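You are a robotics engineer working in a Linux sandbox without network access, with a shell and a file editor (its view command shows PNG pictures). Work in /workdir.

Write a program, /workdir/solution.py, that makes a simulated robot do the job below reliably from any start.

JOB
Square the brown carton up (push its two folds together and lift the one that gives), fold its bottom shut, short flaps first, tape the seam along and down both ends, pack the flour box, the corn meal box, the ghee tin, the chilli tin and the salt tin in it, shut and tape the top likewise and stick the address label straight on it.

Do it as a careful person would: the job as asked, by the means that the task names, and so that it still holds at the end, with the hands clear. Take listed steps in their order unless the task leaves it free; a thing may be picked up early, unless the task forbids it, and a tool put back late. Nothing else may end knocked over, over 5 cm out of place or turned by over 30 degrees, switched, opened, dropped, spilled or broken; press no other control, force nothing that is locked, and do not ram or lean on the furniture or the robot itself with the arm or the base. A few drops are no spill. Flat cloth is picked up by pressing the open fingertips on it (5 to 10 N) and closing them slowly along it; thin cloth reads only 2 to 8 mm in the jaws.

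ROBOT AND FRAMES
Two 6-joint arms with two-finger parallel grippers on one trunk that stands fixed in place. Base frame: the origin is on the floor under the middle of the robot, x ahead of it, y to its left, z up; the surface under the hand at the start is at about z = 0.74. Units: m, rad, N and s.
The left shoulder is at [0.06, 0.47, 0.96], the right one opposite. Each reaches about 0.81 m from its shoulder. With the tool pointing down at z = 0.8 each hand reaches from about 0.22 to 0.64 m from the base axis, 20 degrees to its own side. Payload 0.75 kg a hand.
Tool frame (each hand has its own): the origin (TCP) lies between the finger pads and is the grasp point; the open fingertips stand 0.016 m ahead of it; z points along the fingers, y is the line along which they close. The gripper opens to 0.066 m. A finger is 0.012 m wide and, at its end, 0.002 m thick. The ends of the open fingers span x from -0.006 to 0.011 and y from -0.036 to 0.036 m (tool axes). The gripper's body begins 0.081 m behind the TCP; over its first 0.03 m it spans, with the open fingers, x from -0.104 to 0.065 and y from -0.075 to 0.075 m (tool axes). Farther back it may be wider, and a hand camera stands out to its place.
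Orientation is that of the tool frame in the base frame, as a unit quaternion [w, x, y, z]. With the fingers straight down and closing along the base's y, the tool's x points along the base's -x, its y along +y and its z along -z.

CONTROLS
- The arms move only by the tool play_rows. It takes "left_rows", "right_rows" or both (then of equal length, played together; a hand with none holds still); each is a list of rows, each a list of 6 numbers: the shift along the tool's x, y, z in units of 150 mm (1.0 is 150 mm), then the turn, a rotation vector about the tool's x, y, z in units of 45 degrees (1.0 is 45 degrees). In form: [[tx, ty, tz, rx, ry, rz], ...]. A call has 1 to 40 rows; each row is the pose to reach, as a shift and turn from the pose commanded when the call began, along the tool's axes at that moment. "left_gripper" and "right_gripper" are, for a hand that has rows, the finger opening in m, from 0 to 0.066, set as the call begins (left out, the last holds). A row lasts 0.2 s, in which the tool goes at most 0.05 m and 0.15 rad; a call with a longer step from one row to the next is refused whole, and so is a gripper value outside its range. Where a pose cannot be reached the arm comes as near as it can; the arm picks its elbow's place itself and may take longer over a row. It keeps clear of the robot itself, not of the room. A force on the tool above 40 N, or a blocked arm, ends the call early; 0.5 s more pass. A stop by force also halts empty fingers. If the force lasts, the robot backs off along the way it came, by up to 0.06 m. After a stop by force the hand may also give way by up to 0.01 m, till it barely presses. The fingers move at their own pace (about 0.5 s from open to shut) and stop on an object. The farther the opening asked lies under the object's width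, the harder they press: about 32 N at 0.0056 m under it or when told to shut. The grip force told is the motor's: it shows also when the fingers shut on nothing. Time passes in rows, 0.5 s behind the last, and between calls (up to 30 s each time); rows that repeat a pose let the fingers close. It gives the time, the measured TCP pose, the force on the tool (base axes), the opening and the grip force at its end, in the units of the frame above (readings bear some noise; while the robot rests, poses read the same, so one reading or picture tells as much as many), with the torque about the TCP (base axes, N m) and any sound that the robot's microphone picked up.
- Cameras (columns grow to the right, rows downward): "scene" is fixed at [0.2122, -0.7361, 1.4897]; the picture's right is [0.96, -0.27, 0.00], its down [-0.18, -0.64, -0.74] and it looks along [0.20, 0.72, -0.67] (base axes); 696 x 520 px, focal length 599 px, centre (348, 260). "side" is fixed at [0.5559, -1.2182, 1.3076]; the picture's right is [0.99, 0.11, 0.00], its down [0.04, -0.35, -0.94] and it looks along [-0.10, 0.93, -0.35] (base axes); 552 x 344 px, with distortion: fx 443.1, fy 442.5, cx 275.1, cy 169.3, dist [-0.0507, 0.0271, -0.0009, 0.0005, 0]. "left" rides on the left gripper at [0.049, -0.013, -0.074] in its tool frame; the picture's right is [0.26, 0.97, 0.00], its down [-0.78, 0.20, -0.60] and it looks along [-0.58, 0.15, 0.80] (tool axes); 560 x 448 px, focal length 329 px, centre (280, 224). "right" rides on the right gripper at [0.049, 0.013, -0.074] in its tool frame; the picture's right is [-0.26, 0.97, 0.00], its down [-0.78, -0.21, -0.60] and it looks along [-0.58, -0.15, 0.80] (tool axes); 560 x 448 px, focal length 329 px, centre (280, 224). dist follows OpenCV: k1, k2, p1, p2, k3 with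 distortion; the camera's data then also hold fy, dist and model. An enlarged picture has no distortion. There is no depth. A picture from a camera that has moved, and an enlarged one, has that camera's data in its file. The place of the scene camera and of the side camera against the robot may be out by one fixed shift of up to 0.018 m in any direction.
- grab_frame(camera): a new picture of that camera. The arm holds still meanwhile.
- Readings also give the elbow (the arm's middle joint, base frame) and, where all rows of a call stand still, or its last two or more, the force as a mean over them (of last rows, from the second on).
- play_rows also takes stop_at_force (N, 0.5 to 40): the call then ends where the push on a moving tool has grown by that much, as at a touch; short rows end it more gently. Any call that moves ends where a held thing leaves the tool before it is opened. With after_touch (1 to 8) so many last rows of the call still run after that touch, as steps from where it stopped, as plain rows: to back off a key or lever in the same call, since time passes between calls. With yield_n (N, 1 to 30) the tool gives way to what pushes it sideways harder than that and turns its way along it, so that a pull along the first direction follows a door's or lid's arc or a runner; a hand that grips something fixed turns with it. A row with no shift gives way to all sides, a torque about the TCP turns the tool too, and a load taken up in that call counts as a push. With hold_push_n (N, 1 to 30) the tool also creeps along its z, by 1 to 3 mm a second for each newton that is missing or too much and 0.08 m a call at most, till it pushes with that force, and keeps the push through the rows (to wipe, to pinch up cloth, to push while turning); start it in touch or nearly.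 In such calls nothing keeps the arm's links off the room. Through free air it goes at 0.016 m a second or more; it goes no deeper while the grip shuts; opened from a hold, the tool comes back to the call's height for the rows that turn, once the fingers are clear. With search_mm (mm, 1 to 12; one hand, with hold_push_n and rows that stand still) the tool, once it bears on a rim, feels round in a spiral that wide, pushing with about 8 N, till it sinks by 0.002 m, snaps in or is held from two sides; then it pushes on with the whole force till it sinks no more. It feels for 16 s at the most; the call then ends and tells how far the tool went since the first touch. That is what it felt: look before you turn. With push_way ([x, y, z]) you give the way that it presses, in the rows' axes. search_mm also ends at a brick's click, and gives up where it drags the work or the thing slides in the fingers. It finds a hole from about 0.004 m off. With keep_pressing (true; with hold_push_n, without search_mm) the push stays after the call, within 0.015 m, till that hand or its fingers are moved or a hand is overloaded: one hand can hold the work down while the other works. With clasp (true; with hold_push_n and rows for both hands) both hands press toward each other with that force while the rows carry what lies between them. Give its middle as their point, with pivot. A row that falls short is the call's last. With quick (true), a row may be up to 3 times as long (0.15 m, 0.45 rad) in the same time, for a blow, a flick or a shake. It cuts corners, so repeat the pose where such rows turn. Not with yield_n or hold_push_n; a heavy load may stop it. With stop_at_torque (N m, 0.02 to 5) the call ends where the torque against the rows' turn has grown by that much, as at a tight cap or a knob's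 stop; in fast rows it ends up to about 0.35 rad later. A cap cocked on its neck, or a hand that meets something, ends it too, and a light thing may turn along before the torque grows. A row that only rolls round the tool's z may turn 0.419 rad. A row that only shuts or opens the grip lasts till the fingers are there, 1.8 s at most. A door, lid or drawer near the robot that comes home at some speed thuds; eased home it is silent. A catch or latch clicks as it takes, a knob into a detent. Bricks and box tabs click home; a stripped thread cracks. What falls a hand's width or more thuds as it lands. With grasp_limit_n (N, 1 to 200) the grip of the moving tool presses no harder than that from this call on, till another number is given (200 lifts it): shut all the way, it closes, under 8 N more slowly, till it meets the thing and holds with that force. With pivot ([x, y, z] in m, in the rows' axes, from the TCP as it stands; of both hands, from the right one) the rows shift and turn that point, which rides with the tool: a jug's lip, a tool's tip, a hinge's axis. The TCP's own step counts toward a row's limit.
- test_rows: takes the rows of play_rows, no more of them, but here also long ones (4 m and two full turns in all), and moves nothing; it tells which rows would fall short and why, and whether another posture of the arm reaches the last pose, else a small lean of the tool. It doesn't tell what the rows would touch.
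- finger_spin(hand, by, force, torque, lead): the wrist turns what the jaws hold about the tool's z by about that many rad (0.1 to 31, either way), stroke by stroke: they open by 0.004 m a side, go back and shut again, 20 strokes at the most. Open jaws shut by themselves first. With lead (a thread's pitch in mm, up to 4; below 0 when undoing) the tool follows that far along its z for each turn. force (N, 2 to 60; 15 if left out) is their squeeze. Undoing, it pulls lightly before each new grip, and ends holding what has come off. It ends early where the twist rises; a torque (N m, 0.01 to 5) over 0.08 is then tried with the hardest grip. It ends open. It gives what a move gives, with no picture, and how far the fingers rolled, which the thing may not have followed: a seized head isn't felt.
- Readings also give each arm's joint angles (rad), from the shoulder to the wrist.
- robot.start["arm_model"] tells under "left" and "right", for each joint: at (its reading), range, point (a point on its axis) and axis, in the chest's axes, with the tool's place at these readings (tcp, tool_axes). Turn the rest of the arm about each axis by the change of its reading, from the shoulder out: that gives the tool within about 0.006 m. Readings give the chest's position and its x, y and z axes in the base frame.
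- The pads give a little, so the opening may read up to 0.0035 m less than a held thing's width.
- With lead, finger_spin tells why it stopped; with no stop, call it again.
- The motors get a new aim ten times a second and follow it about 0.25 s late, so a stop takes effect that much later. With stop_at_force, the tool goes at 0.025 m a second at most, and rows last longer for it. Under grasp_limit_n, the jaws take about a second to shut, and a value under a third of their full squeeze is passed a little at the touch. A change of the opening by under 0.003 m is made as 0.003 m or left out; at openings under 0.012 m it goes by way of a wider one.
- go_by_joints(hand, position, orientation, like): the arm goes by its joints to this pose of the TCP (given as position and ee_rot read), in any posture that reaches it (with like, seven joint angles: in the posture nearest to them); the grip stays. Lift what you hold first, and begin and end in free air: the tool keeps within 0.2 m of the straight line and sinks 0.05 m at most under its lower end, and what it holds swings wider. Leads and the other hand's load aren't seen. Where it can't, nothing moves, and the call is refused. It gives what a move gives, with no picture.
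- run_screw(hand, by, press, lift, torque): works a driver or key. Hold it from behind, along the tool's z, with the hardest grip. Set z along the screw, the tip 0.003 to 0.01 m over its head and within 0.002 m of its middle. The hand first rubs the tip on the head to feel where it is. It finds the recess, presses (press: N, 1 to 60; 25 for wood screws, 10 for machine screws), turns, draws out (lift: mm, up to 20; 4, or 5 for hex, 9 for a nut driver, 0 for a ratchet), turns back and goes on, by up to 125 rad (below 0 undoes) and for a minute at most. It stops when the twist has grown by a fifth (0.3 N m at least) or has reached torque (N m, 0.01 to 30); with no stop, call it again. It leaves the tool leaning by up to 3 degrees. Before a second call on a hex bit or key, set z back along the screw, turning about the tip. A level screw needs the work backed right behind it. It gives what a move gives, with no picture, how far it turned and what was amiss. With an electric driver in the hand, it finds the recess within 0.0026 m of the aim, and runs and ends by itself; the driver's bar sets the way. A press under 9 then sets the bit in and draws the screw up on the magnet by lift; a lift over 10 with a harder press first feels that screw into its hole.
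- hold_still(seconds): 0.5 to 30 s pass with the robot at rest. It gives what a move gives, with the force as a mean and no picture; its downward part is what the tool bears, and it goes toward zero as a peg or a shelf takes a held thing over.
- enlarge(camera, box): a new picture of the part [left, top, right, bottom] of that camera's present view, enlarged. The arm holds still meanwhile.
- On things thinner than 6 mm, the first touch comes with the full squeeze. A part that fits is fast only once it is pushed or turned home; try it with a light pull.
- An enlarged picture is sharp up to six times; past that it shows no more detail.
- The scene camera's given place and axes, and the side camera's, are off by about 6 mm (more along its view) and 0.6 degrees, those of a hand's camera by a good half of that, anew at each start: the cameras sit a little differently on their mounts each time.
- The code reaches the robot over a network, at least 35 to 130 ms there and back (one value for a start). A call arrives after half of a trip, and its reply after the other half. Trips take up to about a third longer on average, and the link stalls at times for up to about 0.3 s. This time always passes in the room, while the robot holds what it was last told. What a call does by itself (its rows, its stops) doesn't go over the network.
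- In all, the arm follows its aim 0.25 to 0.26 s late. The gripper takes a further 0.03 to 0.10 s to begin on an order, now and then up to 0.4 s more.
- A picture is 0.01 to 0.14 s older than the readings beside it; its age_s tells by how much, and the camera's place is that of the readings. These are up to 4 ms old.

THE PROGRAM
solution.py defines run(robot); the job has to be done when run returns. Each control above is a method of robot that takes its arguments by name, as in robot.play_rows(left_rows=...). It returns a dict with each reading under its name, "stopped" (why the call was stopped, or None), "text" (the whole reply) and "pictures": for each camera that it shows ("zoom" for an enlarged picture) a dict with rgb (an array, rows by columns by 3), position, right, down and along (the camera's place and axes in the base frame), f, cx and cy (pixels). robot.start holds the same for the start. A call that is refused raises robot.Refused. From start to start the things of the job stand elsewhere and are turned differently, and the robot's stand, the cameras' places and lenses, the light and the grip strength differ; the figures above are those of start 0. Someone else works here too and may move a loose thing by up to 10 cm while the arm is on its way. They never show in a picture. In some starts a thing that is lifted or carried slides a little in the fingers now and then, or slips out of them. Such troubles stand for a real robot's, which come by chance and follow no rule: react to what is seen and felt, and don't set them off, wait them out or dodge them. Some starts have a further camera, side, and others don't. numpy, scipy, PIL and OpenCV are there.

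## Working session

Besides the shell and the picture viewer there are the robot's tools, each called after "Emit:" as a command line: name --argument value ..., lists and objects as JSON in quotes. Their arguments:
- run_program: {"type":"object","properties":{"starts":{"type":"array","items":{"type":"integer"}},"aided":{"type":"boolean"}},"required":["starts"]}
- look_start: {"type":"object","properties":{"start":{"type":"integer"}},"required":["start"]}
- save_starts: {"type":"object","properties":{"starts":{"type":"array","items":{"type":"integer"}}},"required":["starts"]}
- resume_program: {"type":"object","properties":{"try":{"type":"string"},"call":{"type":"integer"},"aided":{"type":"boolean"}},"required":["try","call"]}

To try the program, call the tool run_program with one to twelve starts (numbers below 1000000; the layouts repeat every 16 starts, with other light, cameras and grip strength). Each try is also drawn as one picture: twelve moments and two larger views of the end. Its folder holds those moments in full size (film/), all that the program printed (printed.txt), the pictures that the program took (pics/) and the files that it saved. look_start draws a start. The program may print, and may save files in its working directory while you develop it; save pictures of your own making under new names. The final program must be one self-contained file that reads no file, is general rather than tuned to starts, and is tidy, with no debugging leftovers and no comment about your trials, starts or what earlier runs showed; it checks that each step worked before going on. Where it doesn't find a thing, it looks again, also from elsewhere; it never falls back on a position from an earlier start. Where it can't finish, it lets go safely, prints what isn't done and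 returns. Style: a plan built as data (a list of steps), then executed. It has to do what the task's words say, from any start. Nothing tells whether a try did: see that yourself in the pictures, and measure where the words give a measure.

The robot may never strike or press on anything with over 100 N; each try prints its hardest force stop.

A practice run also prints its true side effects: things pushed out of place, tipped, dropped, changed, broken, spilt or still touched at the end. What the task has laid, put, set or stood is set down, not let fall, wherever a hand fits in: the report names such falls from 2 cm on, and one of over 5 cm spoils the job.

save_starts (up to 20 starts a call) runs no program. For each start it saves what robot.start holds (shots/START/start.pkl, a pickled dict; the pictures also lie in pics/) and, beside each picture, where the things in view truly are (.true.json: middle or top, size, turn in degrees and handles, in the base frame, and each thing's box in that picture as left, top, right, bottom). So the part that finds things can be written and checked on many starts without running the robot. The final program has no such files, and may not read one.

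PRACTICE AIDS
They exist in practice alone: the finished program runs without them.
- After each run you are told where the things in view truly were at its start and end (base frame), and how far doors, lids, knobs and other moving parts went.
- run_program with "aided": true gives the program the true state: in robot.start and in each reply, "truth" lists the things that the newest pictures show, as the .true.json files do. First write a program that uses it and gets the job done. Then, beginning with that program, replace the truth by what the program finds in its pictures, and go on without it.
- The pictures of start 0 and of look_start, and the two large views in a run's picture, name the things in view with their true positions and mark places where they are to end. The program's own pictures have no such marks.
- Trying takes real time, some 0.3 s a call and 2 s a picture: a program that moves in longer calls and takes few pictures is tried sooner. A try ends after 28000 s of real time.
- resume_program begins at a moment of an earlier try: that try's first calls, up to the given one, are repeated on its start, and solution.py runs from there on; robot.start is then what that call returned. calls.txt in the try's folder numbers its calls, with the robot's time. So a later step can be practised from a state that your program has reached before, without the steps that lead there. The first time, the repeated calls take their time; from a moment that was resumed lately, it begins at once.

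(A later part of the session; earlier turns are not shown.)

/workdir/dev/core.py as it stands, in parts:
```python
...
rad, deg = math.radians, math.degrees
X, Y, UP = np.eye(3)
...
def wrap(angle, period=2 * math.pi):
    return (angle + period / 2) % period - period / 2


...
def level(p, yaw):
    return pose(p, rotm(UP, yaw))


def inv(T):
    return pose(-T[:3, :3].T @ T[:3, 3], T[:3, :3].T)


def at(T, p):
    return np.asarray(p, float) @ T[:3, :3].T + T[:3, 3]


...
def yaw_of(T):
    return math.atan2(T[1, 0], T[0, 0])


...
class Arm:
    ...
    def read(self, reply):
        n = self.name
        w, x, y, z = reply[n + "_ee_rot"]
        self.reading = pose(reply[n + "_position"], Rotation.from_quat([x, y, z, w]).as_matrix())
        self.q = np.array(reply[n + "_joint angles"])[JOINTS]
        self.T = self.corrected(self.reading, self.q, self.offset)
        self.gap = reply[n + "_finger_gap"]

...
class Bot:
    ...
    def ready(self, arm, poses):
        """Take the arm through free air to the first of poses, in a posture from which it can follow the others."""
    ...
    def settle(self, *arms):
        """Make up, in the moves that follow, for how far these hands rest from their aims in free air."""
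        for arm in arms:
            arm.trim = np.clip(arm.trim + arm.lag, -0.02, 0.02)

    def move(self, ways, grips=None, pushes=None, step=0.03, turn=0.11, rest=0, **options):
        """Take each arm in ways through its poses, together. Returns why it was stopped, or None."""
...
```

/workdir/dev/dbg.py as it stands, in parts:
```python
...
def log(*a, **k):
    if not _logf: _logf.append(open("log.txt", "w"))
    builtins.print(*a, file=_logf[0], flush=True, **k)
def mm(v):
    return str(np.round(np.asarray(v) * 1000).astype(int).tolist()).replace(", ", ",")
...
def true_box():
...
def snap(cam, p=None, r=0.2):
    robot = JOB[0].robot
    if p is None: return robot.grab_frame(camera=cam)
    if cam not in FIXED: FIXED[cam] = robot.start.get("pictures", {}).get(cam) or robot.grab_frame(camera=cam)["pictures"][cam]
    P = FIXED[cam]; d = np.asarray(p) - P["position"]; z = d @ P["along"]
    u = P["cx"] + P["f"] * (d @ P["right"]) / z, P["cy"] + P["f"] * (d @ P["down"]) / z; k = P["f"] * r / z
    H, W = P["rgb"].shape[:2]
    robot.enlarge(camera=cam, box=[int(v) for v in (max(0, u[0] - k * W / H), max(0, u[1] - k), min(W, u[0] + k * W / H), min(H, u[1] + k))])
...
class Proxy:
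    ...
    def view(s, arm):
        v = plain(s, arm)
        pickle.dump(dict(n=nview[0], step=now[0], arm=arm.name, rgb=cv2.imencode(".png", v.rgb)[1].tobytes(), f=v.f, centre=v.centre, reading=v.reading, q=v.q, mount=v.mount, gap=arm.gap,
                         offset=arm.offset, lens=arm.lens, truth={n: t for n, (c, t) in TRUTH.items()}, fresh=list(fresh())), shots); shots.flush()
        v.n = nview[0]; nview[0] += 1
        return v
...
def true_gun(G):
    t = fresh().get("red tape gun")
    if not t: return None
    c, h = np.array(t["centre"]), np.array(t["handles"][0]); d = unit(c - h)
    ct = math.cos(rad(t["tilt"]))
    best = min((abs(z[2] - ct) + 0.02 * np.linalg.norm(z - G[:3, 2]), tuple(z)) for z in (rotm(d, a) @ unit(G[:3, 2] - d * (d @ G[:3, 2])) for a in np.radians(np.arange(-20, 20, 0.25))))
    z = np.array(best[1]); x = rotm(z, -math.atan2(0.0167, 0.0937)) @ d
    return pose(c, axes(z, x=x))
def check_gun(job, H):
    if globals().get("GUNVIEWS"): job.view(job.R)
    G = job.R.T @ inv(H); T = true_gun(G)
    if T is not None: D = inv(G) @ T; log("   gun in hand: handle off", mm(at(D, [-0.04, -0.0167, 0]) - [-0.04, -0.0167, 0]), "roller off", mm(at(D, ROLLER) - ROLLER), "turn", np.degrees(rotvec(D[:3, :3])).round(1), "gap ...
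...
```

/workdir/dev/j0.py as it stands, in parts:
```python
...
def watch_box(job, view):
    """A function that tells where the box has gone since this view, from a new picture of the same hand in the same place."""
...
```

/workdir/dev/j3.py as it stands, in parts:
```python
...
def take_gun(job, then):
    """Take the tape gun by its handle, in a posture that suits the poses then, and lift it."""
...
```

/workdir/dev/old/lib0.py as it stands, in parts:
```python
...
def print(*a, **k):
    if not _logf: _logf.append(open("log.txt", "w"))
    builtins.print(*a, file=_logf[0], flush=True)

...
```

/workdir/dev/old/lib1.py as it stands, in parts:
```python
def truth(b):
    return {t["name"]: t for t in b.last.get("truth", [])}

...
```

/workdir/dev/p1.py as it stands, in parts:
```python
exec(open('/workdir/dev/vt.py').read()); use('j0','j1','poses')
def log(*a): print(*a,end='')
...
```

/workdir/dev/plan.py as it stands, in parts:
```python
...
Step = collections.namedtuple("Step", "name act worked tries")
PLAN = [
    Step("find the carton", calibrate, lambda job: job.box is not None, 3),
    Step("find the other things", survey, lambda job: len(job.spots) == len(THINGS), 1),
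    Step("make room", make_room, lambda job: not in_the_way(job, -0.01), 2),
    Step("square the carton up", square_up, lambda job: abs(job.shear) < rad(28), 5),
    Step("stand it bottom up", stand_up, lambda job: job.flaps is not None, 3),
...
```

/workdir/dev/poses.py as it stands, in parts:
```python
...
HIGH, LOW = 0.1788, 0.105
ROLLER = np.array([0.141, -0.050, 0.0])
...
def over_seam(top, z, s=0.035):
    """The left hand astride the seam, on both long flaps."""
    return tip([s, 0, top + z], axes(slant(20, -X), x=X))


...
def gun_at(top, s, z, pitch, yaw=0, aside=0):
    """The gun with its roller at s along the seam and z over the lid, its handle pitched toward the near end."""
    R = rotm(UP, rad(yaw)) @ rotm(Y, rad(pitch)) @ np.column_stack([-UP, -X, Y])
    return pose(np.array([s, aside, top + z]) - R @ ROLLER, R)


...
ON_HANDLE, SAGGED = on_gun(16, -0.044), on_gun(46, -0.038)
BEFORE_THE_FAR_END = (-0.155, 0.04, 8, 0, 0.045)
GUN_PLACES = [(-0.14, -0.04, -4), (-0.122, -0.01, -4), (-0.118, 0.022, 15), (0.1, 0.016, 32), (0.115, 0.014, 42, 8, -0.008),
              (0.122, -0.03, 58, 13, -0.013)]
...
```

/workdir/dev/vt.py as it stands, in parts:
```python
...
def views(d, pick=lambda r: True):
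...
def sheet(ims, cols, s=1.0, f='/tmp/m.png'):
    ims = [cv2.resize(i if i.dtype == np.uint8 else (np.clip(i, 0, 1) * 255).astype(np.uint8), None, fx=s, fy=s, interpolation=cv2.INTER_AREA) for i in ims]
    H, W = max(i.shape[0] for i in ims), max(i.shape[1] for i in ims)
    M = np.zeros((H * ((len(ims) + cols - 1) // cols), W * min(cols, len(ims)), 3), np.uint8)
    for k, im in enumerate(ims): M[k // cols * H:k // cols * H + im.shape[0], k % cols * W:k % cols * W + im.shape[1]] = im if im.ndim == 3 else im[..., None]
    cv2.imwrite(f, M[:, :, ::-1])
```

View /tmp/m.png

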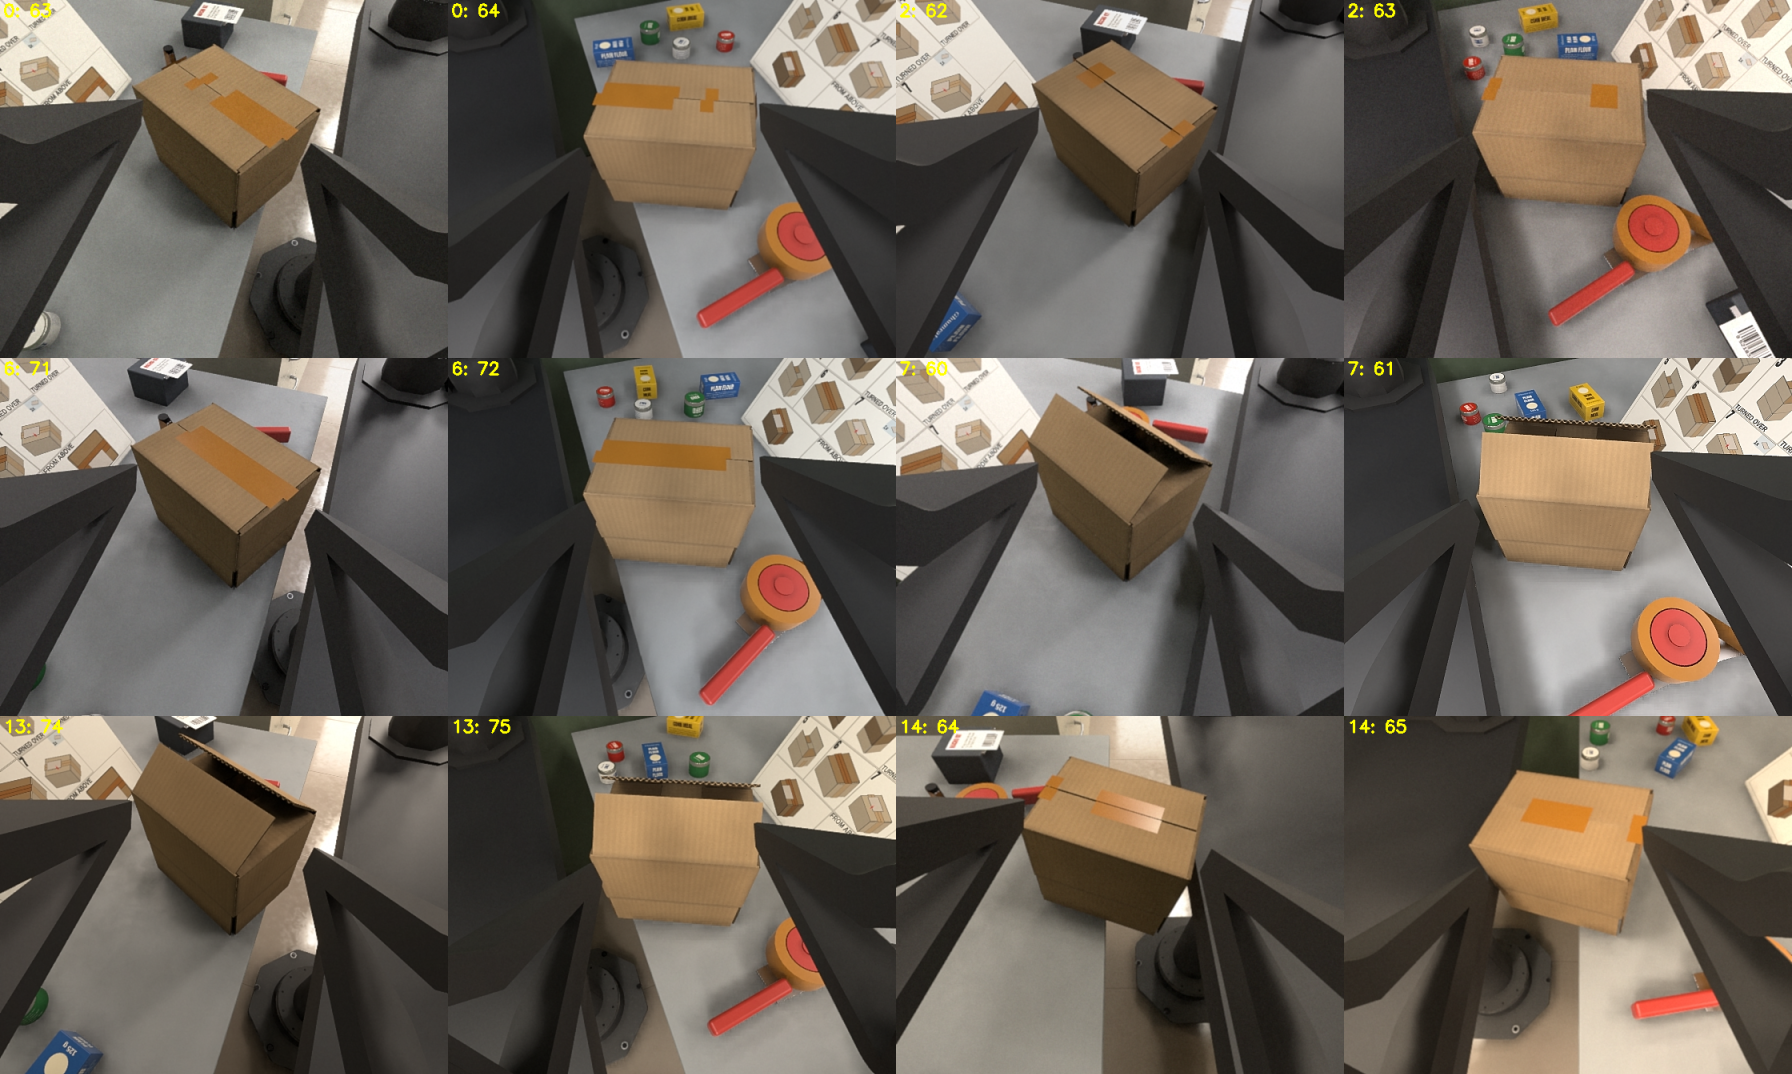

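```bash
cd /workdir/dev; cat > /tmp/a3.py <<'E'
exec(open('/workdir/dev/vt.py').read())
ims=[]
for s,k,box in ((0,-2,(160,40,410,240)),(0,-1,(160,50,410,250)),(2,-2,(160,40,410,240)),(6,-2,(160,40,410,240)),(6,-1,(160,50,410,250)),(14,-2,(150,40,400,240))):
    V = views('/workdir/runs/101_start%d'%s, lambda r: r['step']==7)
    v=V[k]; im=cv2.resize(v.rgb[box[1]:box[3],box[0]:box[2]],None,fx=2.4,fy=2.4,interpolation=cv2.INTER_CUBIC); cv2.putText(im,'%d: %d'%(s,v.n),(4,20),0,0.7,(255,255,0),2); ims.append(im)
sheet(ims,3,1)
print({n:t for n,t in v.truth.items() if 'gun' in n or 'tape' in n})
print(list(v.truth))
E
python3 /tmp/a3.py
```

```text
{'red tape gun': {'name': 'red tape gun', 'centre': [0.544, -0.147, 0.769], 'size': [0.307, 0.125, 0.058], 'yaw': 10.0, 'tilt': 0, 'foot_top_z': [0.74, 0.798], 'handles': [[0.455, -0.18, 0.769]]}}
['brown carton', 'flour box', 'brown carton inside', 'corn meal box', 'ghee tin', 'chilli tin', 'salt tin', 'address label', 'brown carton back bottom flap', 'brown carton right bottom flap', 'brown carton back wall', 'brown carton front bottom flap', 'brown carton right wall', 'brown carton left bottom flap', 'red tape gun', 'brown carton left wall', 'brown carton left top flap', 'label feeder', 'brown carton front top flap', 'brown carton back top flap', 'brown carton right top flap', 'carton leaflet']
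```

View /tmp/m.png

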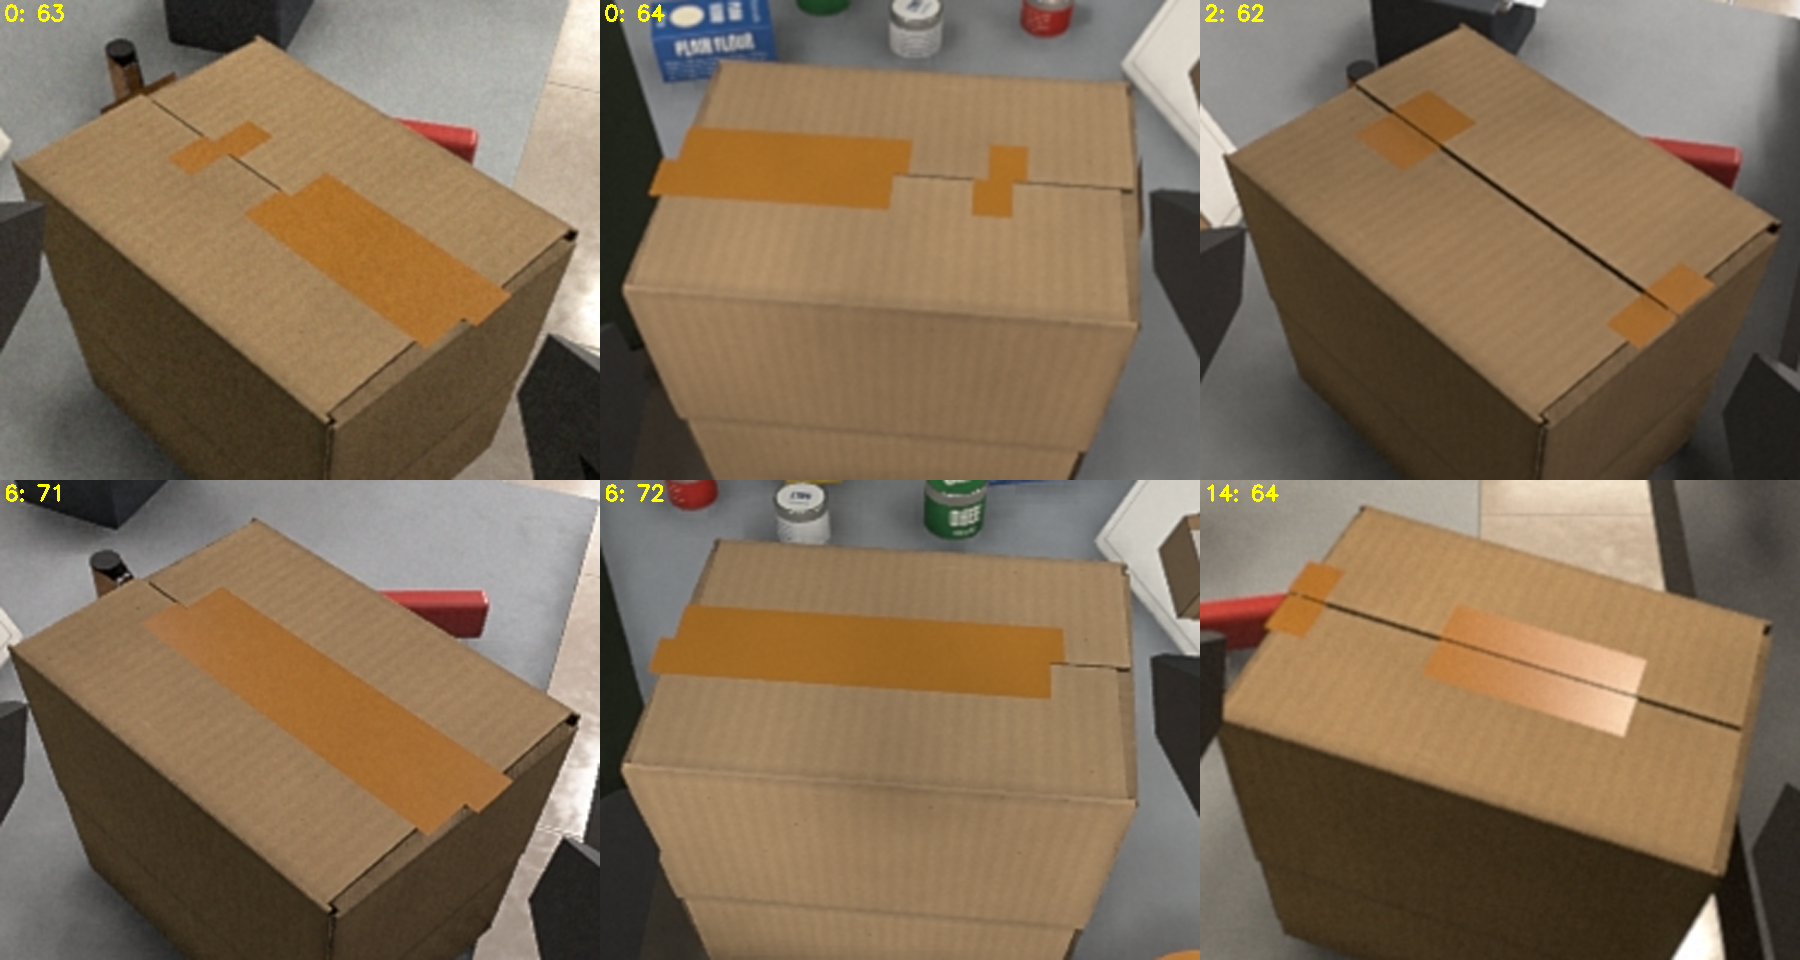

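```bash
cd /workdir/dev; cat b mk.sh plan.py; cat j0.py
```

```text
#!/bin/bash
# b [extra python lines]: builds the development solution
cd /workdir/dev; printf '%s\n' "$@" > /tmp/extra.py
./mk.sh core.py vis.py j0.py j1.py poses.py $(ls j[2-9].py) plan.py dbg.py /tmp/extra.py
#!/bin/bash
cd /workdir/dev; cat "$@" > /workdir/solution.py; python3 -m py_compile /workdir/solution.py


# ---------------------------------------------------------------- the plan

def flaps(long=(-90, 120), short=(-90, 120)):
    """A check that the upper flaps, as last measured, lie within these ranges of angles."""
    return lambda job: all(low < angle < high for angle, (low, high) in zip(job.flaps, (long, long, short, short)))


def let_go(job):
    """Put the tape gun back, take the hands off whatever they touch, and park them."""
    if job.has_gun and holds_gun(job):
        job.move({job.R: shifted(job.R.aim, max(TABLE + 0.3 - job.R.tips[2], 0) * UP)}, step=0.02)
        put_gun_back(job)
    for arm in job.arms:
        arm.hold(None)
        job.move({arm: arm.aim}, grips={arm: min(arm.gap + 0.015, 0.066)}, rest=2)
        job.move({arm: above(arm, arm.aim, max(TABLE + 0.28 - arm.tips[2], 0))}, step=0.02)
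    job.park()


Step = collections.namedtuple("Step", "name act worked tries")
PLAN = [
    Step("find the carton", calibrate, lambda job: job.box is not None, 3),
    Step("find the other things", survey, lambda job: len(job.spots) == len(THINGS), 1),
    Step("make room", make_room, lambda job: not in_the_way(job, -0.01), 2),
    Step("square the carton up", square_up, lambda job: abs(job.shear) < rad(28), 5),
    Step("stand it bottom up", stand_up, lambda job: job.flaps is not None, 3),
    Step("fold the bottom's short flaps", fold_bottom_short, flaps(short=(50, 120)), 3),
    Step("fold the bottom's long flaps", fold_bottom_long, flaps(long=(30, 100), short=(50, 120)), 3),
    Step("tape the bottom", tape_bottom, taped, 3),
    Step("turn the box over", turn_over, lambda job: job.upright, 1),
    Step("open its top wide", open_wide, flaps(long=(-90, -30), short=(-90, -30)), 3),
    Step("pack the goods", pack, lambda job: len(job.packed) == len(GOODS), 1),
    Step("fold the top's short flaps", fold_top_short, flaps(short=(20, 120)), 3),
    Step("fold the top's long flaps", fold_top_long, flaps(long=(25, 100), short=(20, 120)), 3),
    Step("tape the top", tape_top, taped, 3),
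    Step("stick the label on", stick_label, labelled, 1),
]


def carry_out(job, step):
    for attempt in range(step.tries):
        job.attempt = attempt
        step.act(job)
        if step.worked(job):
            return
        log("   CHECK FAILED", step.name)  #D
    raise Trouble("it did not come out right")


def run(robot):
    job, to_do = Job(robot), list(PLAN)
    try:
        while to_do:
            carry_out(job, to_do[0])
            to_do.pop(0)
        job.park()
    except (Trouble, robot.Refused) as trouble:
        with contextlib.suppress(Trouble, robot.Refused):
            let_go(job)
        print(f"Stopped: {trouble}. Not done: {'; '.join(step.name for step in to_do) or 'park the hands'}.")


# ---------------------------------------------------------------- finding things

GOODS = ("flour box", "corn meal box", "ghee tin", "chilli tin", "salt tin")
ARM_DOUBT = [0.012, 0.012, 0.015, 0.03, 0.03, 0.05] + [0.006] * 3 + [0.002] * 3
PLATFORM = 0.17


class Job(Bot):
    """The robot, and what it has found out about the things on the table."""

    def __init__(self, robot):
        super().__init__(robot)
        self.box = self.shear = self.flaps = self.views = None
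        self.near = self.far = self.left = None
        self.grip = self.gun_home = None
        self.spots, self.sites, self.packed = {}, {}, set()
        self.upright = self.anchored = self.has_gun = False
        self.attempt = 0

    def view(self, arm):
        return View(self.robot.grab_frame(camera=arm.name)["pictures"][arm.name], arm)

    def aim_at(self, arm, target, lean=15, distance=0.36, swing=0):
        """The pose for a picture of target from the side of the arm's shoulder, or as near to that as the arm reaches."""
        target = np.array([*target[:2], TABLE + 0.02])
        out = heading(math.atan2(*(target - arm.shoulder)[1::-1]) + rad(swing))
        for more in (0, 10, -10, 20, -20, 30):
            T = arm.gaze(target - distance * slant(lean + more, out), target, -out)
            if 0.25 < arm.span(T) < REACH and at(T, HAND)[:, 0].min() > 0.08:
                break
        return T

    def look(self, arm, target, *how):
        self.ready(arm, [self.aim_at(arm, target, *how)])
        return self.view(arm)

    def park(self, *arms):
        for arm in arms or self.arms:
            self.ready(arm, [arm.park])

    def wait(self, seconds):
        self.took(self.robot.hold_still(seconds=seconds))


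def cardboard(views):
    return [view.colour("brown") * (1 - view.colour("orange")) for view in views]


def spot_flat_carton(job):
    """Roughly where the flat carton lies, give or take a half turn."""
    views = []
    for arm in job.arms:
        views.append(job.look(arm, [0.42, 0.06 + 0.12 * job.attempt * arm.side], 25, 0.42))
        job.park(arm)
    masks = cardboard(views)
    seeds = [[*p, a] for p in blobs(views, masks, TABLE, 0.3) for a in np.radians(range(0, 180, 15))]
    return search(placed([FLAT.reshape(-1, 3)]), seeds, [0.02, 0.02, 0.1], views, masks)[:1]


def varied_looks(arm, target, count=7):
    """Poses that show target and differ in their joint angles as much as can be."""
    found = []
    for x, y, z, roll in itertools.product((0.24, 0.33, 0.42), (-0.06, 0.06, 0.18, 0.3), (1.08, 1.15), range(-120, 121, 40)):
        T = arm.gaze(np.array([x, target[1] + arm.side * y, z]), target, -heading(rad(roll)))
        hand = at(T, HAND)
        if hand[:, 2].min() > 0.93 and 0.15 < hand[:, 0].min() and hand[:, 0].max() < target[0] + 0.1 and arm.span(T) < REACH:
            q, miss = arm.ik(T, [0.8, 0.3, 1.3, 0, 1.3, 0.5], 20)
            if miss < 3e-4 and q[4] > 0 and arm.room(q, [T]) > 0.3:
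                found.append((q, T))
    chosen = found[:1]
    while len(chosen) < min(count, len(found)):
        chosen.append(max(found, key=lambda f: min(np.linalg.norm((f[0] - q) * [2, 2, 2, 1, 1.5, 0.6]) for q, _ in chosen)))
    return [T for _, T in sorted(chosen, key=lambda f: f[0][5])]


def calibrate(job):
    """Find the flat carton, and from many views of it by how much the joints' readings and the cameras are out."""
    job.park()
    job.move({}, grips={job.L: 0.066, job.R: 0.066})
    errors = lambda x, arm: np.split(x[3:15] if arm is job.L else x[15:], 2)
    for guess in spot_flat_carton(job):
        views = []
        for arm in job.arms:
            for T in varied_looks(arm, np.array([*guess[:2], TABLE])):
                job.ready(arm, [T])
                views.append(job.view(arm))
            job.park(arm)
        masks, cameras = cardboard(views), lambda x: [view.placed(*errors(x, view.arm)) for view in views]
        x, share, n = max((fit(placed(FLAT), np.r_[guess - [0, 0, half], np.zeros(24)], [0.05, 0.05, 0.2] + 2 * ARM_DOUBT, views, masks,
                               (60, 45, 32, 24, 16, 12, 8, 6, 4, 4, 4), cameras) for half in (0, math.pi)), key=lambda f: f[1])
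        log("   calibrated", x[:3], round(share, 2), n, mm(x[3:15]), mm(x[15:]))  #D
        if share > 0.7:
            for arm in job.arms:
                arm.calibrate(*errors(x, arm))
            for view, camera in zip(views, cameras(x)):
                view.camera = camera
            job.box = level([*x[:2], TABLE], x[2])
            check_flat(job)  #D
            job.near = -table_edge(views, -X, (-0.46, -0.15), (-0.4, 0.6), -PLATFORM)
            job.far = max(job.near + 0.36, at(job.box, FLAT)[..., 0].max())


def may_lie(job, name):
    """A test of whether a thing may be at a place, given where the others are."""
    def test(p):
        others = [F for other, F in job.spots.items() if other != name and F[2, 3] == TABLE]
        side = p[1] > -0.05 if name in GOODS else p[1] < (job.spots["tape gun"][1, 3] - 0.05 if name == "label" else 0)
        return side and p[0] > job.near - 0.02 and all(np.linalg.norm(p - F[:2, 3]) > 0.04 for F in others)
    return test


def seek(job, name, views=()):
    """Find a thing: in the views at hand, else where it was seen last, else all over its side of the table."""
    arm = job.L if name in GOODS else job.R
    targets = [[x, y] for y in ((0.3, 0.5, 0.12) if arm is job.L else (-0.2, -0.4)) for x in (0.3, 0.46, 0.62)]
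    looks = [(job.spots[name][:2, 3], 15, 0.34, swing) for swing in (0, 45) if name in job.spots]
    looks += [(target, lean, 0.38, swing) for lean, swing in ((20, 0), (30, -30 * arm.side)) for target in targets]
    F = find(name, views, may_lie(job, name))
    while F is None and looks:
        F = find(name, [job.look(arm, *looks.pop(0))], may_lie(job, name))
    if F is None:
        raise Trouble(f"the {name} was not found")
    job.spots[name] = F
    check_spot(job, name)  #D
    return F


def survey(job):
    """Find the goods, the tape gun, the label and the table's left edge."""
    views = [job.look(job.L, [job.near + x, y], 20, 0.38) for x, y in ((0.12, 0.28), (0.12, 0.5), (0.35, 0.5), (0.35, 0.28))]
    job.left = table_edge(views, Y, (0.5, 0.85), (job.near, job.near + 0.4), 0.56)
    for name in GOODS:
        seek(job, name, views)
    job.park(job.L)
    views = [job.look(job.R, [job.near + 0.25, y], 20, 0.38) for y in (-0.2, -0.38)]
    for name in ("tape gun", "label"):
        seek(job, name, views)
    job.park(job.R)


def around(guess):
    """Values of x, y and yaw round those of guess."""
    return [np.r_[guess[:2] + d, guess[2] + a] for d in itertools.product((-0.12, -0.06, 0, 0.06, 0.12), repeat=2) for a in (-0.4, 0, 0.4)]


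def measure(job, shape, guess, doubt, height, hinges=()):
    """Look at the carton with both hands and fit shape to it; the first three values are its x, y and yaw."""
    guess = np.array(guess, float)
    for attempt in range(3):
        job.views, middle = [], np.array([*guess[:2], TABLE + height / 2])
        for arm in job.arms:
            eye = [max(middle[0] - 0.1, 0.24) + 0.03 * attempt, middle[1] + arm.side * 0.27, TABLE + 0.33 + 0.4 * height]
            job.ready(arm, [arm.gaze(np.array(eye), middle)])
            job.views.append(job.view(arm))
        masks, start = cardboard(job.views), guess
        for _ in range(4):
            x, share, n = fit(shape, start, doubt, job.views, masks, (30, 22, 16, 12, 8, 6, 5, 5))
            log("   measure", mm(x[:2]), np.degrees(x[2:]).round(1), round(share, 2), n, "views", job.views[0].n)  #D
            start = swing(coverage(shape, job.views, masks), x, hinges)
            if start is x and share > 0.55 and n > 60:
                job.box = level([*x[:2], TABLE], x[2])
                return x
            if share < 0.45 or start is x:
                seeds = [np.r_[place, rest[3:]] for place in around(guess) for rest in (guess, start)]
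                start = search(shape, seeds, [0.02, 0.02, 0.1] + [0] * (len(guess) - 3), job.views, masks)[0]
        guess = start
    raise Trouble("the carton could not be measured")


def values_of(F):
    return [*F[:2, 3], yaw_of(F)]


def measure_flat(job):
    """Find the flat carton again."""
    measure(job, placed(FLAT), values_of(job.box), [0.03, 0.03, 0.15], 0)
    check_flat(job)  #D
    return job.box


def standing(job):
    """The shape of the standing box: x, y, yaw, the angles of its left, right, near and far upper flaps, and shear."""
    return lambda v: placed(carton([v[3], v[5], v[4], v[6]], [job.upright * math.pi / 2] * 4, v[7]))(v)


def measure_box(job, B, long, short):
    """Find the standing box near B, and the angles of its upper flaps, which should be near these."""
    guess = values_of(B) + [rad(long), rad(long), rad(short), rad(short), 0]
    doubt = [0.03, 0.03, 0.15, 0.2, 0.2] + [0.05 if short > 80 else 0.2] * 2 + [0.02 if job.upright else 0.1]
    job.flaps = np.degrees(measure(job, standing(job), guess, doubt, 0.16 if job.upright else 0.25, range(3, 7))[3:7])
    check_box(job)  #D


def watch_box(job, view):
    """A function that tells where the box has gone since this view, from a new picture of the same hand in the same place."""
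    B, shape = job.box, placed(standing(job)([0, 0, 0, *np.radians(job.flaps), 0]) - TABLE * UP)

    def seen(guess, view):
        masks = cardboard([view])
        for start in (lambda: guess, lambda: search(shape, around(guess), [0.02, 0.02, 0.1], [view], masks)[0]):
            x, share, n = fit(shape, start(), [0.03, 0.03, 0.15], [view], masks, (22, 16, 12, 8, 6, 5, 5))
            log("      watch", mm(x[:2]), round(deg(x[2]), 1), round(share, 2), n)  #D
            if share > 0.6 and n > 40:
                return x
        return guess

    first = last = seen(np.array(values_of(B)), view)

    def frame():
        nonlocal last
        last = seen(last, job.view(view.arm))
        x = values_of(B) + last - first
        job.box = level([*x[:2], TABLE], x[2])
        return job.box

    return frame
```

```bash
cd /workdir/dev; cat vis.py
```

```text
# ---------------------------------------------------------------- pictures

def ramp(v, low, high):
    return np.clip((v - low) / (high - low), 0, 1)


class View:
    """A picture, its colours measured against grey, and its camera."""

    def __init__(self, picture, arm=None):
        self.rgb, self.arm = picture["rgb"], arm
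        self.camera = camera_pose(picture)
        self.f, self.centre = picture["f"], np.array([picture["cx"], picture["cy"]])
        if arm is not None:
            self.reading, self.q, self.mount = arm.reading, arm.q, inv(arm.reading) @ self.camera
            self.camera = self.placed(arm.offset, arm.lens)
        smooth = cv2.GaussianBlur(self.rgb.astype(np.float32), (0, 0), 0.8)
        r, g, b = np.moveaxis(np.log(smooth + 8), 2, 0)
        light, warm, green = smooth.mean(2), r - b, g - (r + b) / 2
        grey = (np.abs(warm - 0.03) < 0.2) & (np.abs(green) < 0.08) & (light > 70) & (light < 240)
        usual = [np.median(v[grey]) for v in (light, warm, green)] if grey.sum() > 500 else [130.0, 0.0, 0.0]
        self.light, self.warm, self.green = light / usual[0], warm - usual[1], green - usual[2]
        dark = (self.light < 0.55) & (np.abs(self.warm) < 0.17) & (np.abs(self.green) < 0.08) | (smooth.max(2) < 0.38 * usual[0])
        self.hidden = cv2.dilate(cv2.morphologyEx(dark.astype(np.uint8), cv2.MORPH_OPEN, np.ones((7, 7))), np.ones((7, 7)))

    def placed(self, offset, lens):
        """The pose of a hand's camera if the joints' readings and its mount are out by so much."""
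        return self.arm.corrected(self.reading, self.q, offset) @ twist(lens) @ self.mount

    def colour(self, name):
        """How much (0 to 1) each pixel has of this colour."""
        w, g = self.warm, self.green
        if name == "brown":
            return ramp(w, 0.12, 0.42) * ramp(g + 0.06 * w, -0.06, -0.02) * ramp(0.25 * w - g, -0.05, -0.01)
        if name == "orange":
            return ramp(w, 0.66, 0.9) * ramp(g, -0.08, -0.03) * ramp(0.26 * w - g, -0.02, 0.03)
        if name == "red":
            return ramp(w, 0.15, 0.55) * ramp(-g - 0.15 * w, -0.02, 0.04)
        if name == "yellow":
            return ramp(w, 0.3, 0.9) * ramp(g - 0.25 * w, -0.02, 0.03)
        if name == "blue":
            return ramp(-w, 0.12, 0.45) * ramp(-g, -0.25, -0.15)
        if name == "green":
            return ramp(g - 1.2 * np.maximum(w, 0), 0.1, 0.3)
        coarse = cv2.resize(self.light, None, fx=0.125, fy=0.125, interpolation=cv2.INTER_AREA)
        n = 1 + 2 * math.ceil(0.006 * self.f / max(self.camera[2, 3] - TABLE - 0.06, 0.1))
        filled = cv2.morphologyEx(coarse, cv2.MORPH_CLOSE, np.ones((5, 5)))
        around = cv2.dilate(cv2.morphologyEx(filled, cv2.MORPH_OPEN, cv2.getStructuringElement(cv2.MORPH_ELLIPSE, (n, n))), np.ones((5, 5)))
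        around = cv2.resize(np.maximum(around, 0.9), self.light.shape[::-1])
        return ramp(self.light / around, 1.0, 1.3) * ramp(-np.hypot(w, g), -0.35, -0.25)

    def pixels(self, points, camera=None):
        p = at(inv(self.camera if camera is None else camera), points)
        return self.centre + self.f * p[..., :2] / np.maximum(p[..., 2:], 0.02)

    def ground(self, pixels, z):
        """Where the rays through these pixels meet the height z."""
        u = (np.asarray(pixels, float) - self.centre) / self.f
        d = np.concatenate([u, np.ones_like(u[..., :1])], -1) @ self.camera[:3, :3].T
        return self.camera[:3, 3] + d * (z - self.camera[2, 3]) / np.minimum(d[..., 2:], -1e-3)

    def sample(self, image, pixels, outside=0.0):
        u = np.asarray(pixels, np.float32)
        values = map_coordinates(image, [u[..., 1].ravel(), u[..., 0].ravel()], np.float32, order=1, cval=outside)
        return values.reshape(u.shape[:-1])

    def cover(self, solids, shrink=1, camera=None):
        """The picture of convex solids, and the pixels of their corners."""
        image = np.zeros([n // shrink for n in self.rgb.shape[:2]], np.uint8)
        u = self.pixels(np.concatenate(solids), camera)
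        fixed = np.round(np.clip((u + 0.5) / shrink - 0.5, -4000, 4000) * 8).astype(np.int32)
        for corners in np.split(fixed, np.cumsum([len(solid) for solid in solids])[:-1]):
            cv2.fillConvexPoly(image, cv2.convexHull(corners), 1, shift=3)
        return image, u

    def outline(self, solids, camera=None, spacing=5):
        """Points along the outline of convex solids: the two corners that each lies between, its share, its normal."""
        cover, u = self.cover(solids, 1, camera)
        rims, first = [], 0
        for solid in solids:
            hull = first + cv2.convexHull(u[first:first + len(solid)].astype(np.float32), returnPoints=False)[:, 0]
            rims += zip(hull, np.roll(hull, -1))
            first += len(solid)
        rows = []
        for i, j in rims:
            length = np.linalg.norm(u[j] - u[i])
            n = min(200, int(length / spacing + 0.7))
            rows += [(i, j, (k + 0.5) / n, (u[j, 1] - u[i, 1]) / length, (u[i, 0] - u[j, 0]) / length) for k in range(n)]
        rows = np.array(rows).reshape(-1, 5)
        i, j, t, normal = rows[:, 0].astype(int), rows[:, 1].astype(int), rows[:, 2:3], rows[:, 3:]
        p = u[i] * (1 - t) + u[j] * t
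        free = sum(self.sample(cover, p + d * normal, 1) for d in (1.8, 4.5)) < 0.5
        free &= self.sample(cover, p - 3 * normal) > 0.5
        return i[free], j[free], t[free], normal[free]

    def edges(self, mask, points, normals, reach):
        """How far along each normal the mask ends, how sharply, and whether that place can be seen."""
        d = np.arange(-reach - 3, reach + 4)
        line = points[:, None] + d[:, None] * normals[:, None]
        profile, blind = self.sample(mask, line), self.sample(self.hidden, line, 1) > 0
        part = lambda v, k: v[:, 3 + k:v.shape[1] - 3 + k]
        fall = sum(w * (part(profile, -k) - part(profile, k)) for k, w in ((1, 0.4), (2, 0.35), (3, 0.25)))
        fall[part(blind, 0) | part(blind, 2) | part(blind, -2)] = 0
        best = np.argmax(fall * (1 - 0.4 * (d[3:-3] / reach) ** 2), 1)
        a, b, c = (fall[np.arange(len(best)), np.clip(best + k, 0, 2 * reach)] for k in (-1, 0, 1))
        fine = np.clip(0.5 * (a - c) / np.minimum(a - 2 * b + c, -1e-3), -0.5, 0.5)
        return best - reach + fine, b, ~blind[:, reach + 3]


def fit(shape, guess, doubt, views, masks, reaches=(14, 10, 7, 5, 4, 4), cameras=None, start=None):
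    """Adjust the values of a shape till its outline lies on the masks' edges; doubt is how far each may be from guess.

    Returns the values, the share of the visible outline that lies on an edge, and the number of such points."""
    guess, doubt = np.array(guess, float), np.array(doubt, float)
    cameras = cameras or (lambda values: [view.camera for view in views])
    x = guess if start is None else np.array(start, float)
    for reach in reaches:
        solids, places = shape(x), cameras(x)
        varied = [(np.concatenate(shape(x + d)), cameras(x + d)) for d in 1e-3 * np.diag(doubt)]
        slopes, offsets, weights, visible = [], [], [], 0
        for k, (view, mask) in enumerate(zip(views, masks)):
            i, j, t, normal = view.outline(solids, places[k])
            u = np.array([view.pixels(corners, moved[k]) for corners, moved in [(np.concatenate(solids), places)] + varied])
            p = u[:, i] * (1 - t) + u[:, j] * t
            offset, sharpness, seen = view.edges(mask, p[0], normal, reach)
            slopes.append(1e3 * ((p[1:] - p[0]) * normal).sum(2).T)
            offsets.append(offset)
            weights.append(ramp(sharpness, 0.15, 0.45))
            visible += seen.sum()
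        J, offset, weight = np.concatenate(slopes), np.concatenate(offsets), np.concatenate(weights)
        step = np.zeros(len(x))
        for width in (reach, 0.6 * reach, 0.4 * reach):
            w = weight / (1 + ((offset - J @ step) / width) ** 2) ** 2 / (0.75 * reach) ** 2
            step = np.linalg.solve(J.T @ (J * w[:, None]) + np.eye(len(x)), J.T @ (w * offset) - (x - guess) / doubt)
        x = x + step * doubt
    good = int(((np.abs(offset - J @ step) < 2.2) & (weight > 0.3)).sum())
    return x, good / max(visible, 1), good


def coverage(shape, views, masks):
    """A score, by a shape's values, of how much it covers of the masks and how little of the rest."""
    gains = [cv2.resize((2 * mask - 1) * (1 - view.hidden), None, fx=0.25, fy=0.25, interpolation=cv2.INTER_AREA)
             for view, mask in zip(views, masks)]

    def score(x):
        solids = shape(x)
        return sum(float(gain[view.cover(solids, 4)[0] > 0].sum()) for view, gain in zip(views, gains))

    return score


def swing(score, x, hinges):
    """The values x, with the angles of these hinges changed where another one scores clearly better."""
    for i in hinges:
        tried = [np.r_[x[:i], rad(angle), x[i + 1:]] for angle in range(-70, 91, 10)]
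        scores = np.array([score(values) for values in tried])
        if scores.max() > score(x) + 50:
            x = min(itertools.compress(tried, scores > scores.max() - 10), key=lambda values: abs(values[i] - x[i]))
    return x


def search(shape, seeds, strides, views, masks, keep=3):
    """The values, starting from the best few seeds, at which a shape covers the masks best."""
    score, found = coverage(shape, views, masks), []
    for best, x in sorted(((score(x), tuple(x)) for x in np.array(seeds, float)), reverse=True)[:keep]:
        steps = np.diag(strides)[np.nonzero(strides)]
        for scale in (1, 1, 0.5, 0.25):
            for _ in range(12):
                nearby = max((score(x + d), tuple(x + d)) for d in scale * np.vstack([steps, -steps]))
                if nearby[0] <= best:
                    break
                best, x = nearby
        found.append((best, x))
    return [np.array(x) for _, x in sorted(found, reverse=True)]


def blobs(views, masks, z, size):
    """Where patches of the masks, about size across, lie if they are at the height z."""
    places = []
    for view, mask in zip(views, masks):
        solid = cv2.morphologyEx((mask > 0.5).astype(np.uint8), cv2.MORPH_CLOSE, np.ones((5, 5)))
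        _, _, stats, middles = cv2.connectedComponentsWithStats(solid)
        for area, p in zip(stats[1:, 4], view.ground(middles[1:], z)):
            across = math.sqrt(area) * np.linalg.norm(p - view.camera[:3, 3]) / view.f
            if 0.35 * size < across < 3 * size and 0.1 < p[0] < 0.9 and abs(p[1]) < 0.85:
                places.append(p[:2])
    return places


# ---------------------------------------------------------------- shapes

LONG, SHORT, FLAP, BOARD, INSET = 0.21, 0.15, 0.077, 0.0036, 0.002
HINGE = {"long": 0.0505, "short": 0.0465}
CUBE = np.array([[i, j, k] for i in (0, 1) for j in (0, 1) for k in (0, 1)], float)
LYING = np.column_stack([X, UP, -Y])


def block(corner, *sides):
    return corner + CUBE @ np.array(sides)


def slab(middle, size):
    return np.asarray(middle) + (CUBE - 0.5) * size


def drum(x, y, radius, low, high, corners=20):
    return np.array([[x, y, z] + radius * heading(a) for a in np.arange(corners) * 2 * math.pi / corners for z in (low, high)])


def carton(upper, lower, shear=0.0, stance=np.eye(3)):
    """The boards of the carton as it rests on the table.

    upper and lower are the flaps' angles, inward, at the walls toward -y, +x, +y and -x; shear leans the short walls."""
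    across = SHORT * heading(math.pi / 2 - shear)
    posts = np.array([0 * X, LONG * X, LONG * X + across, across]) - (LONG * X + across) / 2
    boards = []
    for k, kind in enumerate(("long", "short") * 2):
        a, side = posts[k], posts[(k + 1) % 4] - posts[k]
        u, h = unit(side), HINGE[kind]
        out = np.array([u[1], -u[0], 0])
        boards.append(block(a - h * UP, side, BOARD * out, 2 * h * UP))
        for way, angle in ((UP, upper[k]), (-UP, lower[k])):
            c, s = math.cos(angle), math.sin(angle)
            n = c * out + s * way
            boards.append(block(a + INSET * u + h * way + BOARD / 2 * (out - n), side - 2 * INSET * u, BOARD * n, FLAP * (c * way - s * out)))
    boards = np.array(boards) @ stance.T
    return boards - boards[..., 2].min() * UP


def placed(solids):
    """The shape of solids that stand on the table at x, y and yaw."""
    return lambda v: [at(level([v[0], v[1], TABLE], v[2]), solid) for solid in solids]


FLAT = carton([0] * 4, [0] * 4, rad(88), LYING)
GUN_RED = [slab([-0.0893, -0.0167, 0], [0.1285, 0.021, 0.03]), drum(0.0353, 0.0100, 0.037, 0.024, 0.0255)]
Thing = collections.namedtuple("Thing", "colour solids size turns")
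THINGS = {
    "flour box": Thing("blue", [slab([0, 0, 0.021], [0.10, 0.054, 0.042])], (0.10, 0.054, 0.042), range(0, 180, 30)),
    "corn meal box": Thing("yellow", [slab([0, 0, 0.021], [0.10, 0.054, 0.042])], (0.10, 0.054, 0.042), range(0, 180, 30)),
    "ghee tin": Thing("green", [drum(0, 0, 0.0245, 0.041, 0.042)], (0.054, 0.054, 0.042), [0]),
    "chilli tin": Thing("red", [drum(0, 0, 0.0205, 0.035, 0.036)], (0.046, 0.046, 0.036), [0]),
    "salt tin": Thing("white", [drum(0, 0, 0.0215, 0.035, 0.036)], (0.046, 0.046, 0.036), [0]),
    "tape gun": Thing("red", [solid + 0.029 * UP for solid in GUN_RED], (0.307, 0.075, 0.058), range(0, 360, 20)),
    "label": Thing("white", [slab([0, 0, 0.075], [0.114, 0.076, 0.0004])], (0.114, 0.076, 0.075), range(-90, 90, 30)),
}


def seen_as(name, view):
    """The view and the mask in which a thing shows; the label's feeder is dark but hides nothing."""
    if name == "label":
        view = copy.copy(view)
        view.hidden = 0 * view.hidden
    return view, view.colour(THINGS[name].colour)


def track(name, view, F):
    """The frame of a thing that is thought to be at F, or None if it isn't there."""
    thing, (view, mask) = THINGS[name], seen_as(name, view)
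    shape = placed([solid + (F[2, 3] - TABLE) * UP for solid in thing.solids])
    doubt = [0.01, 0.01, 0.05 if len(thing.turns) > 1 else 1e-3]
    x, share, n = fit(shape, [*F[:2, 3], yaw_of(F)], doubt, [view], [mask], (24, 16, 10, 7, 5, 5))
    log("      track", name, mm(x[:2] - F[:2, 3]), round(deg(x[2] - yaw_of(F)), 1), round(share, 2), n, "view", view.n)  #D
    return level([*x[:2], F[2, 3]], x[2]) if share > 0.55 and n > 15 else None


def shows(name, view, F):
    """Whether a good part of the place where a thing should be seen has its colour."""
    thing = THINGS[name]
    where = (view.cover([at(F, solid) for solid in thing.solids])[0] > 0) & (view.hidden == 0)
    log("      shows", name, round(float(view.colour(thing.colour)[where].mean()), 2), where.sum(), "view", view.n)  #D
    return where.sum() > 50 and view.colour(thing.colour)[where].mean() > 0.2


def find(name, views, allowed):
    """The frame of a thing, at a place that is allowed, from the view that shows it best; or None."""
    thing = THINGS[name]
    shape, turning, found = placed(thing.solids), len(thing.turns) > 1, []
    for view, mask in (seen_as(name, view) for view in views):
        seeds = [[*p, rad(a)] for p in blobs([view], [mask], TABLE + thing.size[2], thing.size[1]) if allowed(p) for a in thing.turns]
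        for guess in search(shape, seeds, [0.012, 0.012, 0.15 * turning], [view], [mask], 5):
            x, share, n = fit(shape, guess, [0.02, 0.02, 0.2 if turning else 1e-3], [view], [mask], (8, 6, 4, 4, 3))
            whole = n / max(len(view.outline(shape(x), None)[0]), 1)
            u = (view.pixels(np.concatenate(shape(x))) - view.centre) / view.centre
            if share > 0.7 and whole > 0.6 and n > 12 and np.abs(u).max() < 1.02 and allowed(x[:2]):
                found.append((whole - 0.3 * np.linalg.norm(u.mean(0)), tuple(x)))
    return level([*max(found)[1][:2], TABLE], max(found)[1][2]) if found else None


def table_edge(views, out, span, along, unseen):
    """How far along out the table reaches: the longest straight step in colour within span, or unseen if none shows."""
    ds = np.arange(*span, 0.003)
    grid = ds[:, None, None] * out + np.arange(*along, 0.01)[:, None] * np.abs(np.cross(out, UP)) + TABLE * UP
    steps = np.zeros(len(ds))
    for view in views:
        u = view.pixels(grid)
        grey = (np.hypot(view.warm, view.green) < 0.12) & (view.light > 0.6) & (view.hidden == 0)
        light, warm, table = (view.sample(v, u, np.nan) for v in (np.log(view.light + 0.05), view.warm, grey.astype(np.float32)))
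        change = np.nan_to_num(np.hypot(light[4:] - light[:-4], 2 * (warm[4:] - warm[:-4])) * table[:-4])
        steps[2:-2] += (ramp(change, 0.08, 0.25) * (np.nan_to_num(warm[4:]) < 0.42)).sum(1)
    log("   edge", ds[np.argmax(steps)], steps.max(), np.median(steps))  #D
    return ds[np.argmax(steps)] if steps.max() > 40 + 5 * np.median(steps) else unseen
```

```bash
cd /workdir/dev; mkdir -p x; cat > x/lib.py <<'E'
def prep(job, top=HIGH):
    L, R = job.L, job.R
    box = watch_box(job, job.views[0])
    take_gun(job, [job.box @ gun_at(top, *place) @ SAGGED for place in [BEFORE_THE_FAR_END] + GUN_PLACES])
    B = box()
    job.ready(L, [B @ over_seam(top, 0.1), B @ over_seam(top, 0)])
    job.move({L: B @ over_seam(top, 0.07)}, grips={L: 0.066})
    job.settle(L)
    job.move({L: B @ over_seam(top, 0.013)}, pushes={L: -8 * UP}, step=0.01)
    job.move({}, grips={L: 0.035}, pushes={L: -8 * UP}, rest=1)
    job.move({L: B @ over_seam(top, 0.004)}, pushes={L: -18 * UP}, step=0.01, rest=1)
    job.move({R: B @ gun_at(top, *BEFORE_THE_FAR_END) @ job.grip})
    check_gun(job, SAGGED)
def probe(job, tag, top=HIGH):
    G = job.R.T @ inv(job.grip); T = true_gun(G); B = true_box(); x = ""
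    if T is not None and B is not None:
        B = level(B[:3, 3], yaw_of(job.box) + wrap(yaw_of(B) - yaw_of(job.box), math.pi)); T = inv(B) @ T
        x = f"true {mm(at(T, ROLLER) - top * UP)} tz {T[2, 2]:.2f} phi {deg(math.atan2(-T[0, 0], -T[2, 0])):.0f}"
    f = job.box[:3, :3].T @ np.array(job.last["right_contact_force"])
    log("  ", tag, "read", mm(at(inv(job.box) @ G, ROLLER) - top * UP), f"g{job.R.gap*1000:.1f}", x, "F", f.round(0))
def go(job, s, z, pitch, y=0, along=0, up=0, top=HIGH, yaw=0, step=0.008, **k):
    B = job.box
    r = job.move({job.R: B @ gun_at(top, s / 1000, z / 1000, pitch, yaw, y / 1000) @ job.grip}, pushes={job.R: along * B[:3, 0] + up * UP}, step=step, **k)
    probe(job, f"[{s:.0f},{y:.0f},{z:.0f}] p{pitch} {along or ''} {up or ''}", top)
def shots(job, cams=("left", "scene", "side")):
    for c in cams:
        if c in ("left", "right"): job.view(job.L if c == "left" else job.R)
        else: snap(c, at(job.box, [0, 0, 0.2]), 0.25)
def experiment(f):
    PLAN[7:] = [Step("prep", prep, lambda job: True, 1), Step("x", f, lambda job: True, 1)]
    globals()["STOP"] = 8
E
cat > x/1.py <<'E'
def x1(job):
    shots(job)
    go(job, -150, -20, -4, 8, step=0.02); go(job, -140, -50, -4, 8, step=0.02); job.settle(job.R); go(job, -135, -50, -4, 8)
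    shots(job)
    for s in range(-128, -113, 2): go(job, s, -50, -4, 8)
    for z in range(-45, -4, 5): go(job, -114, z, -4, 8)
    shots(job)
    for a in range(0, 91, 10): go(job, -108 - 7 * math.cos(rad(a)), -2 + 9 * math.sin(rad(a)), -4 + a // 6, 8)
    shots(job)
    for s in range(-100, -44, 5): go(job, s, 7, 11, 8)
    shots(job)
    go(job, -45, 40, 11, 8); go(job, -45, 70, 11, 8);  go(job, -100, 90, 11, 8)
    shots(job)
experiment(x1)
E
./b "$(cat x/lib.py x/1.py)" 'RESUME="101_start2"'
```

```text
(no output)
```

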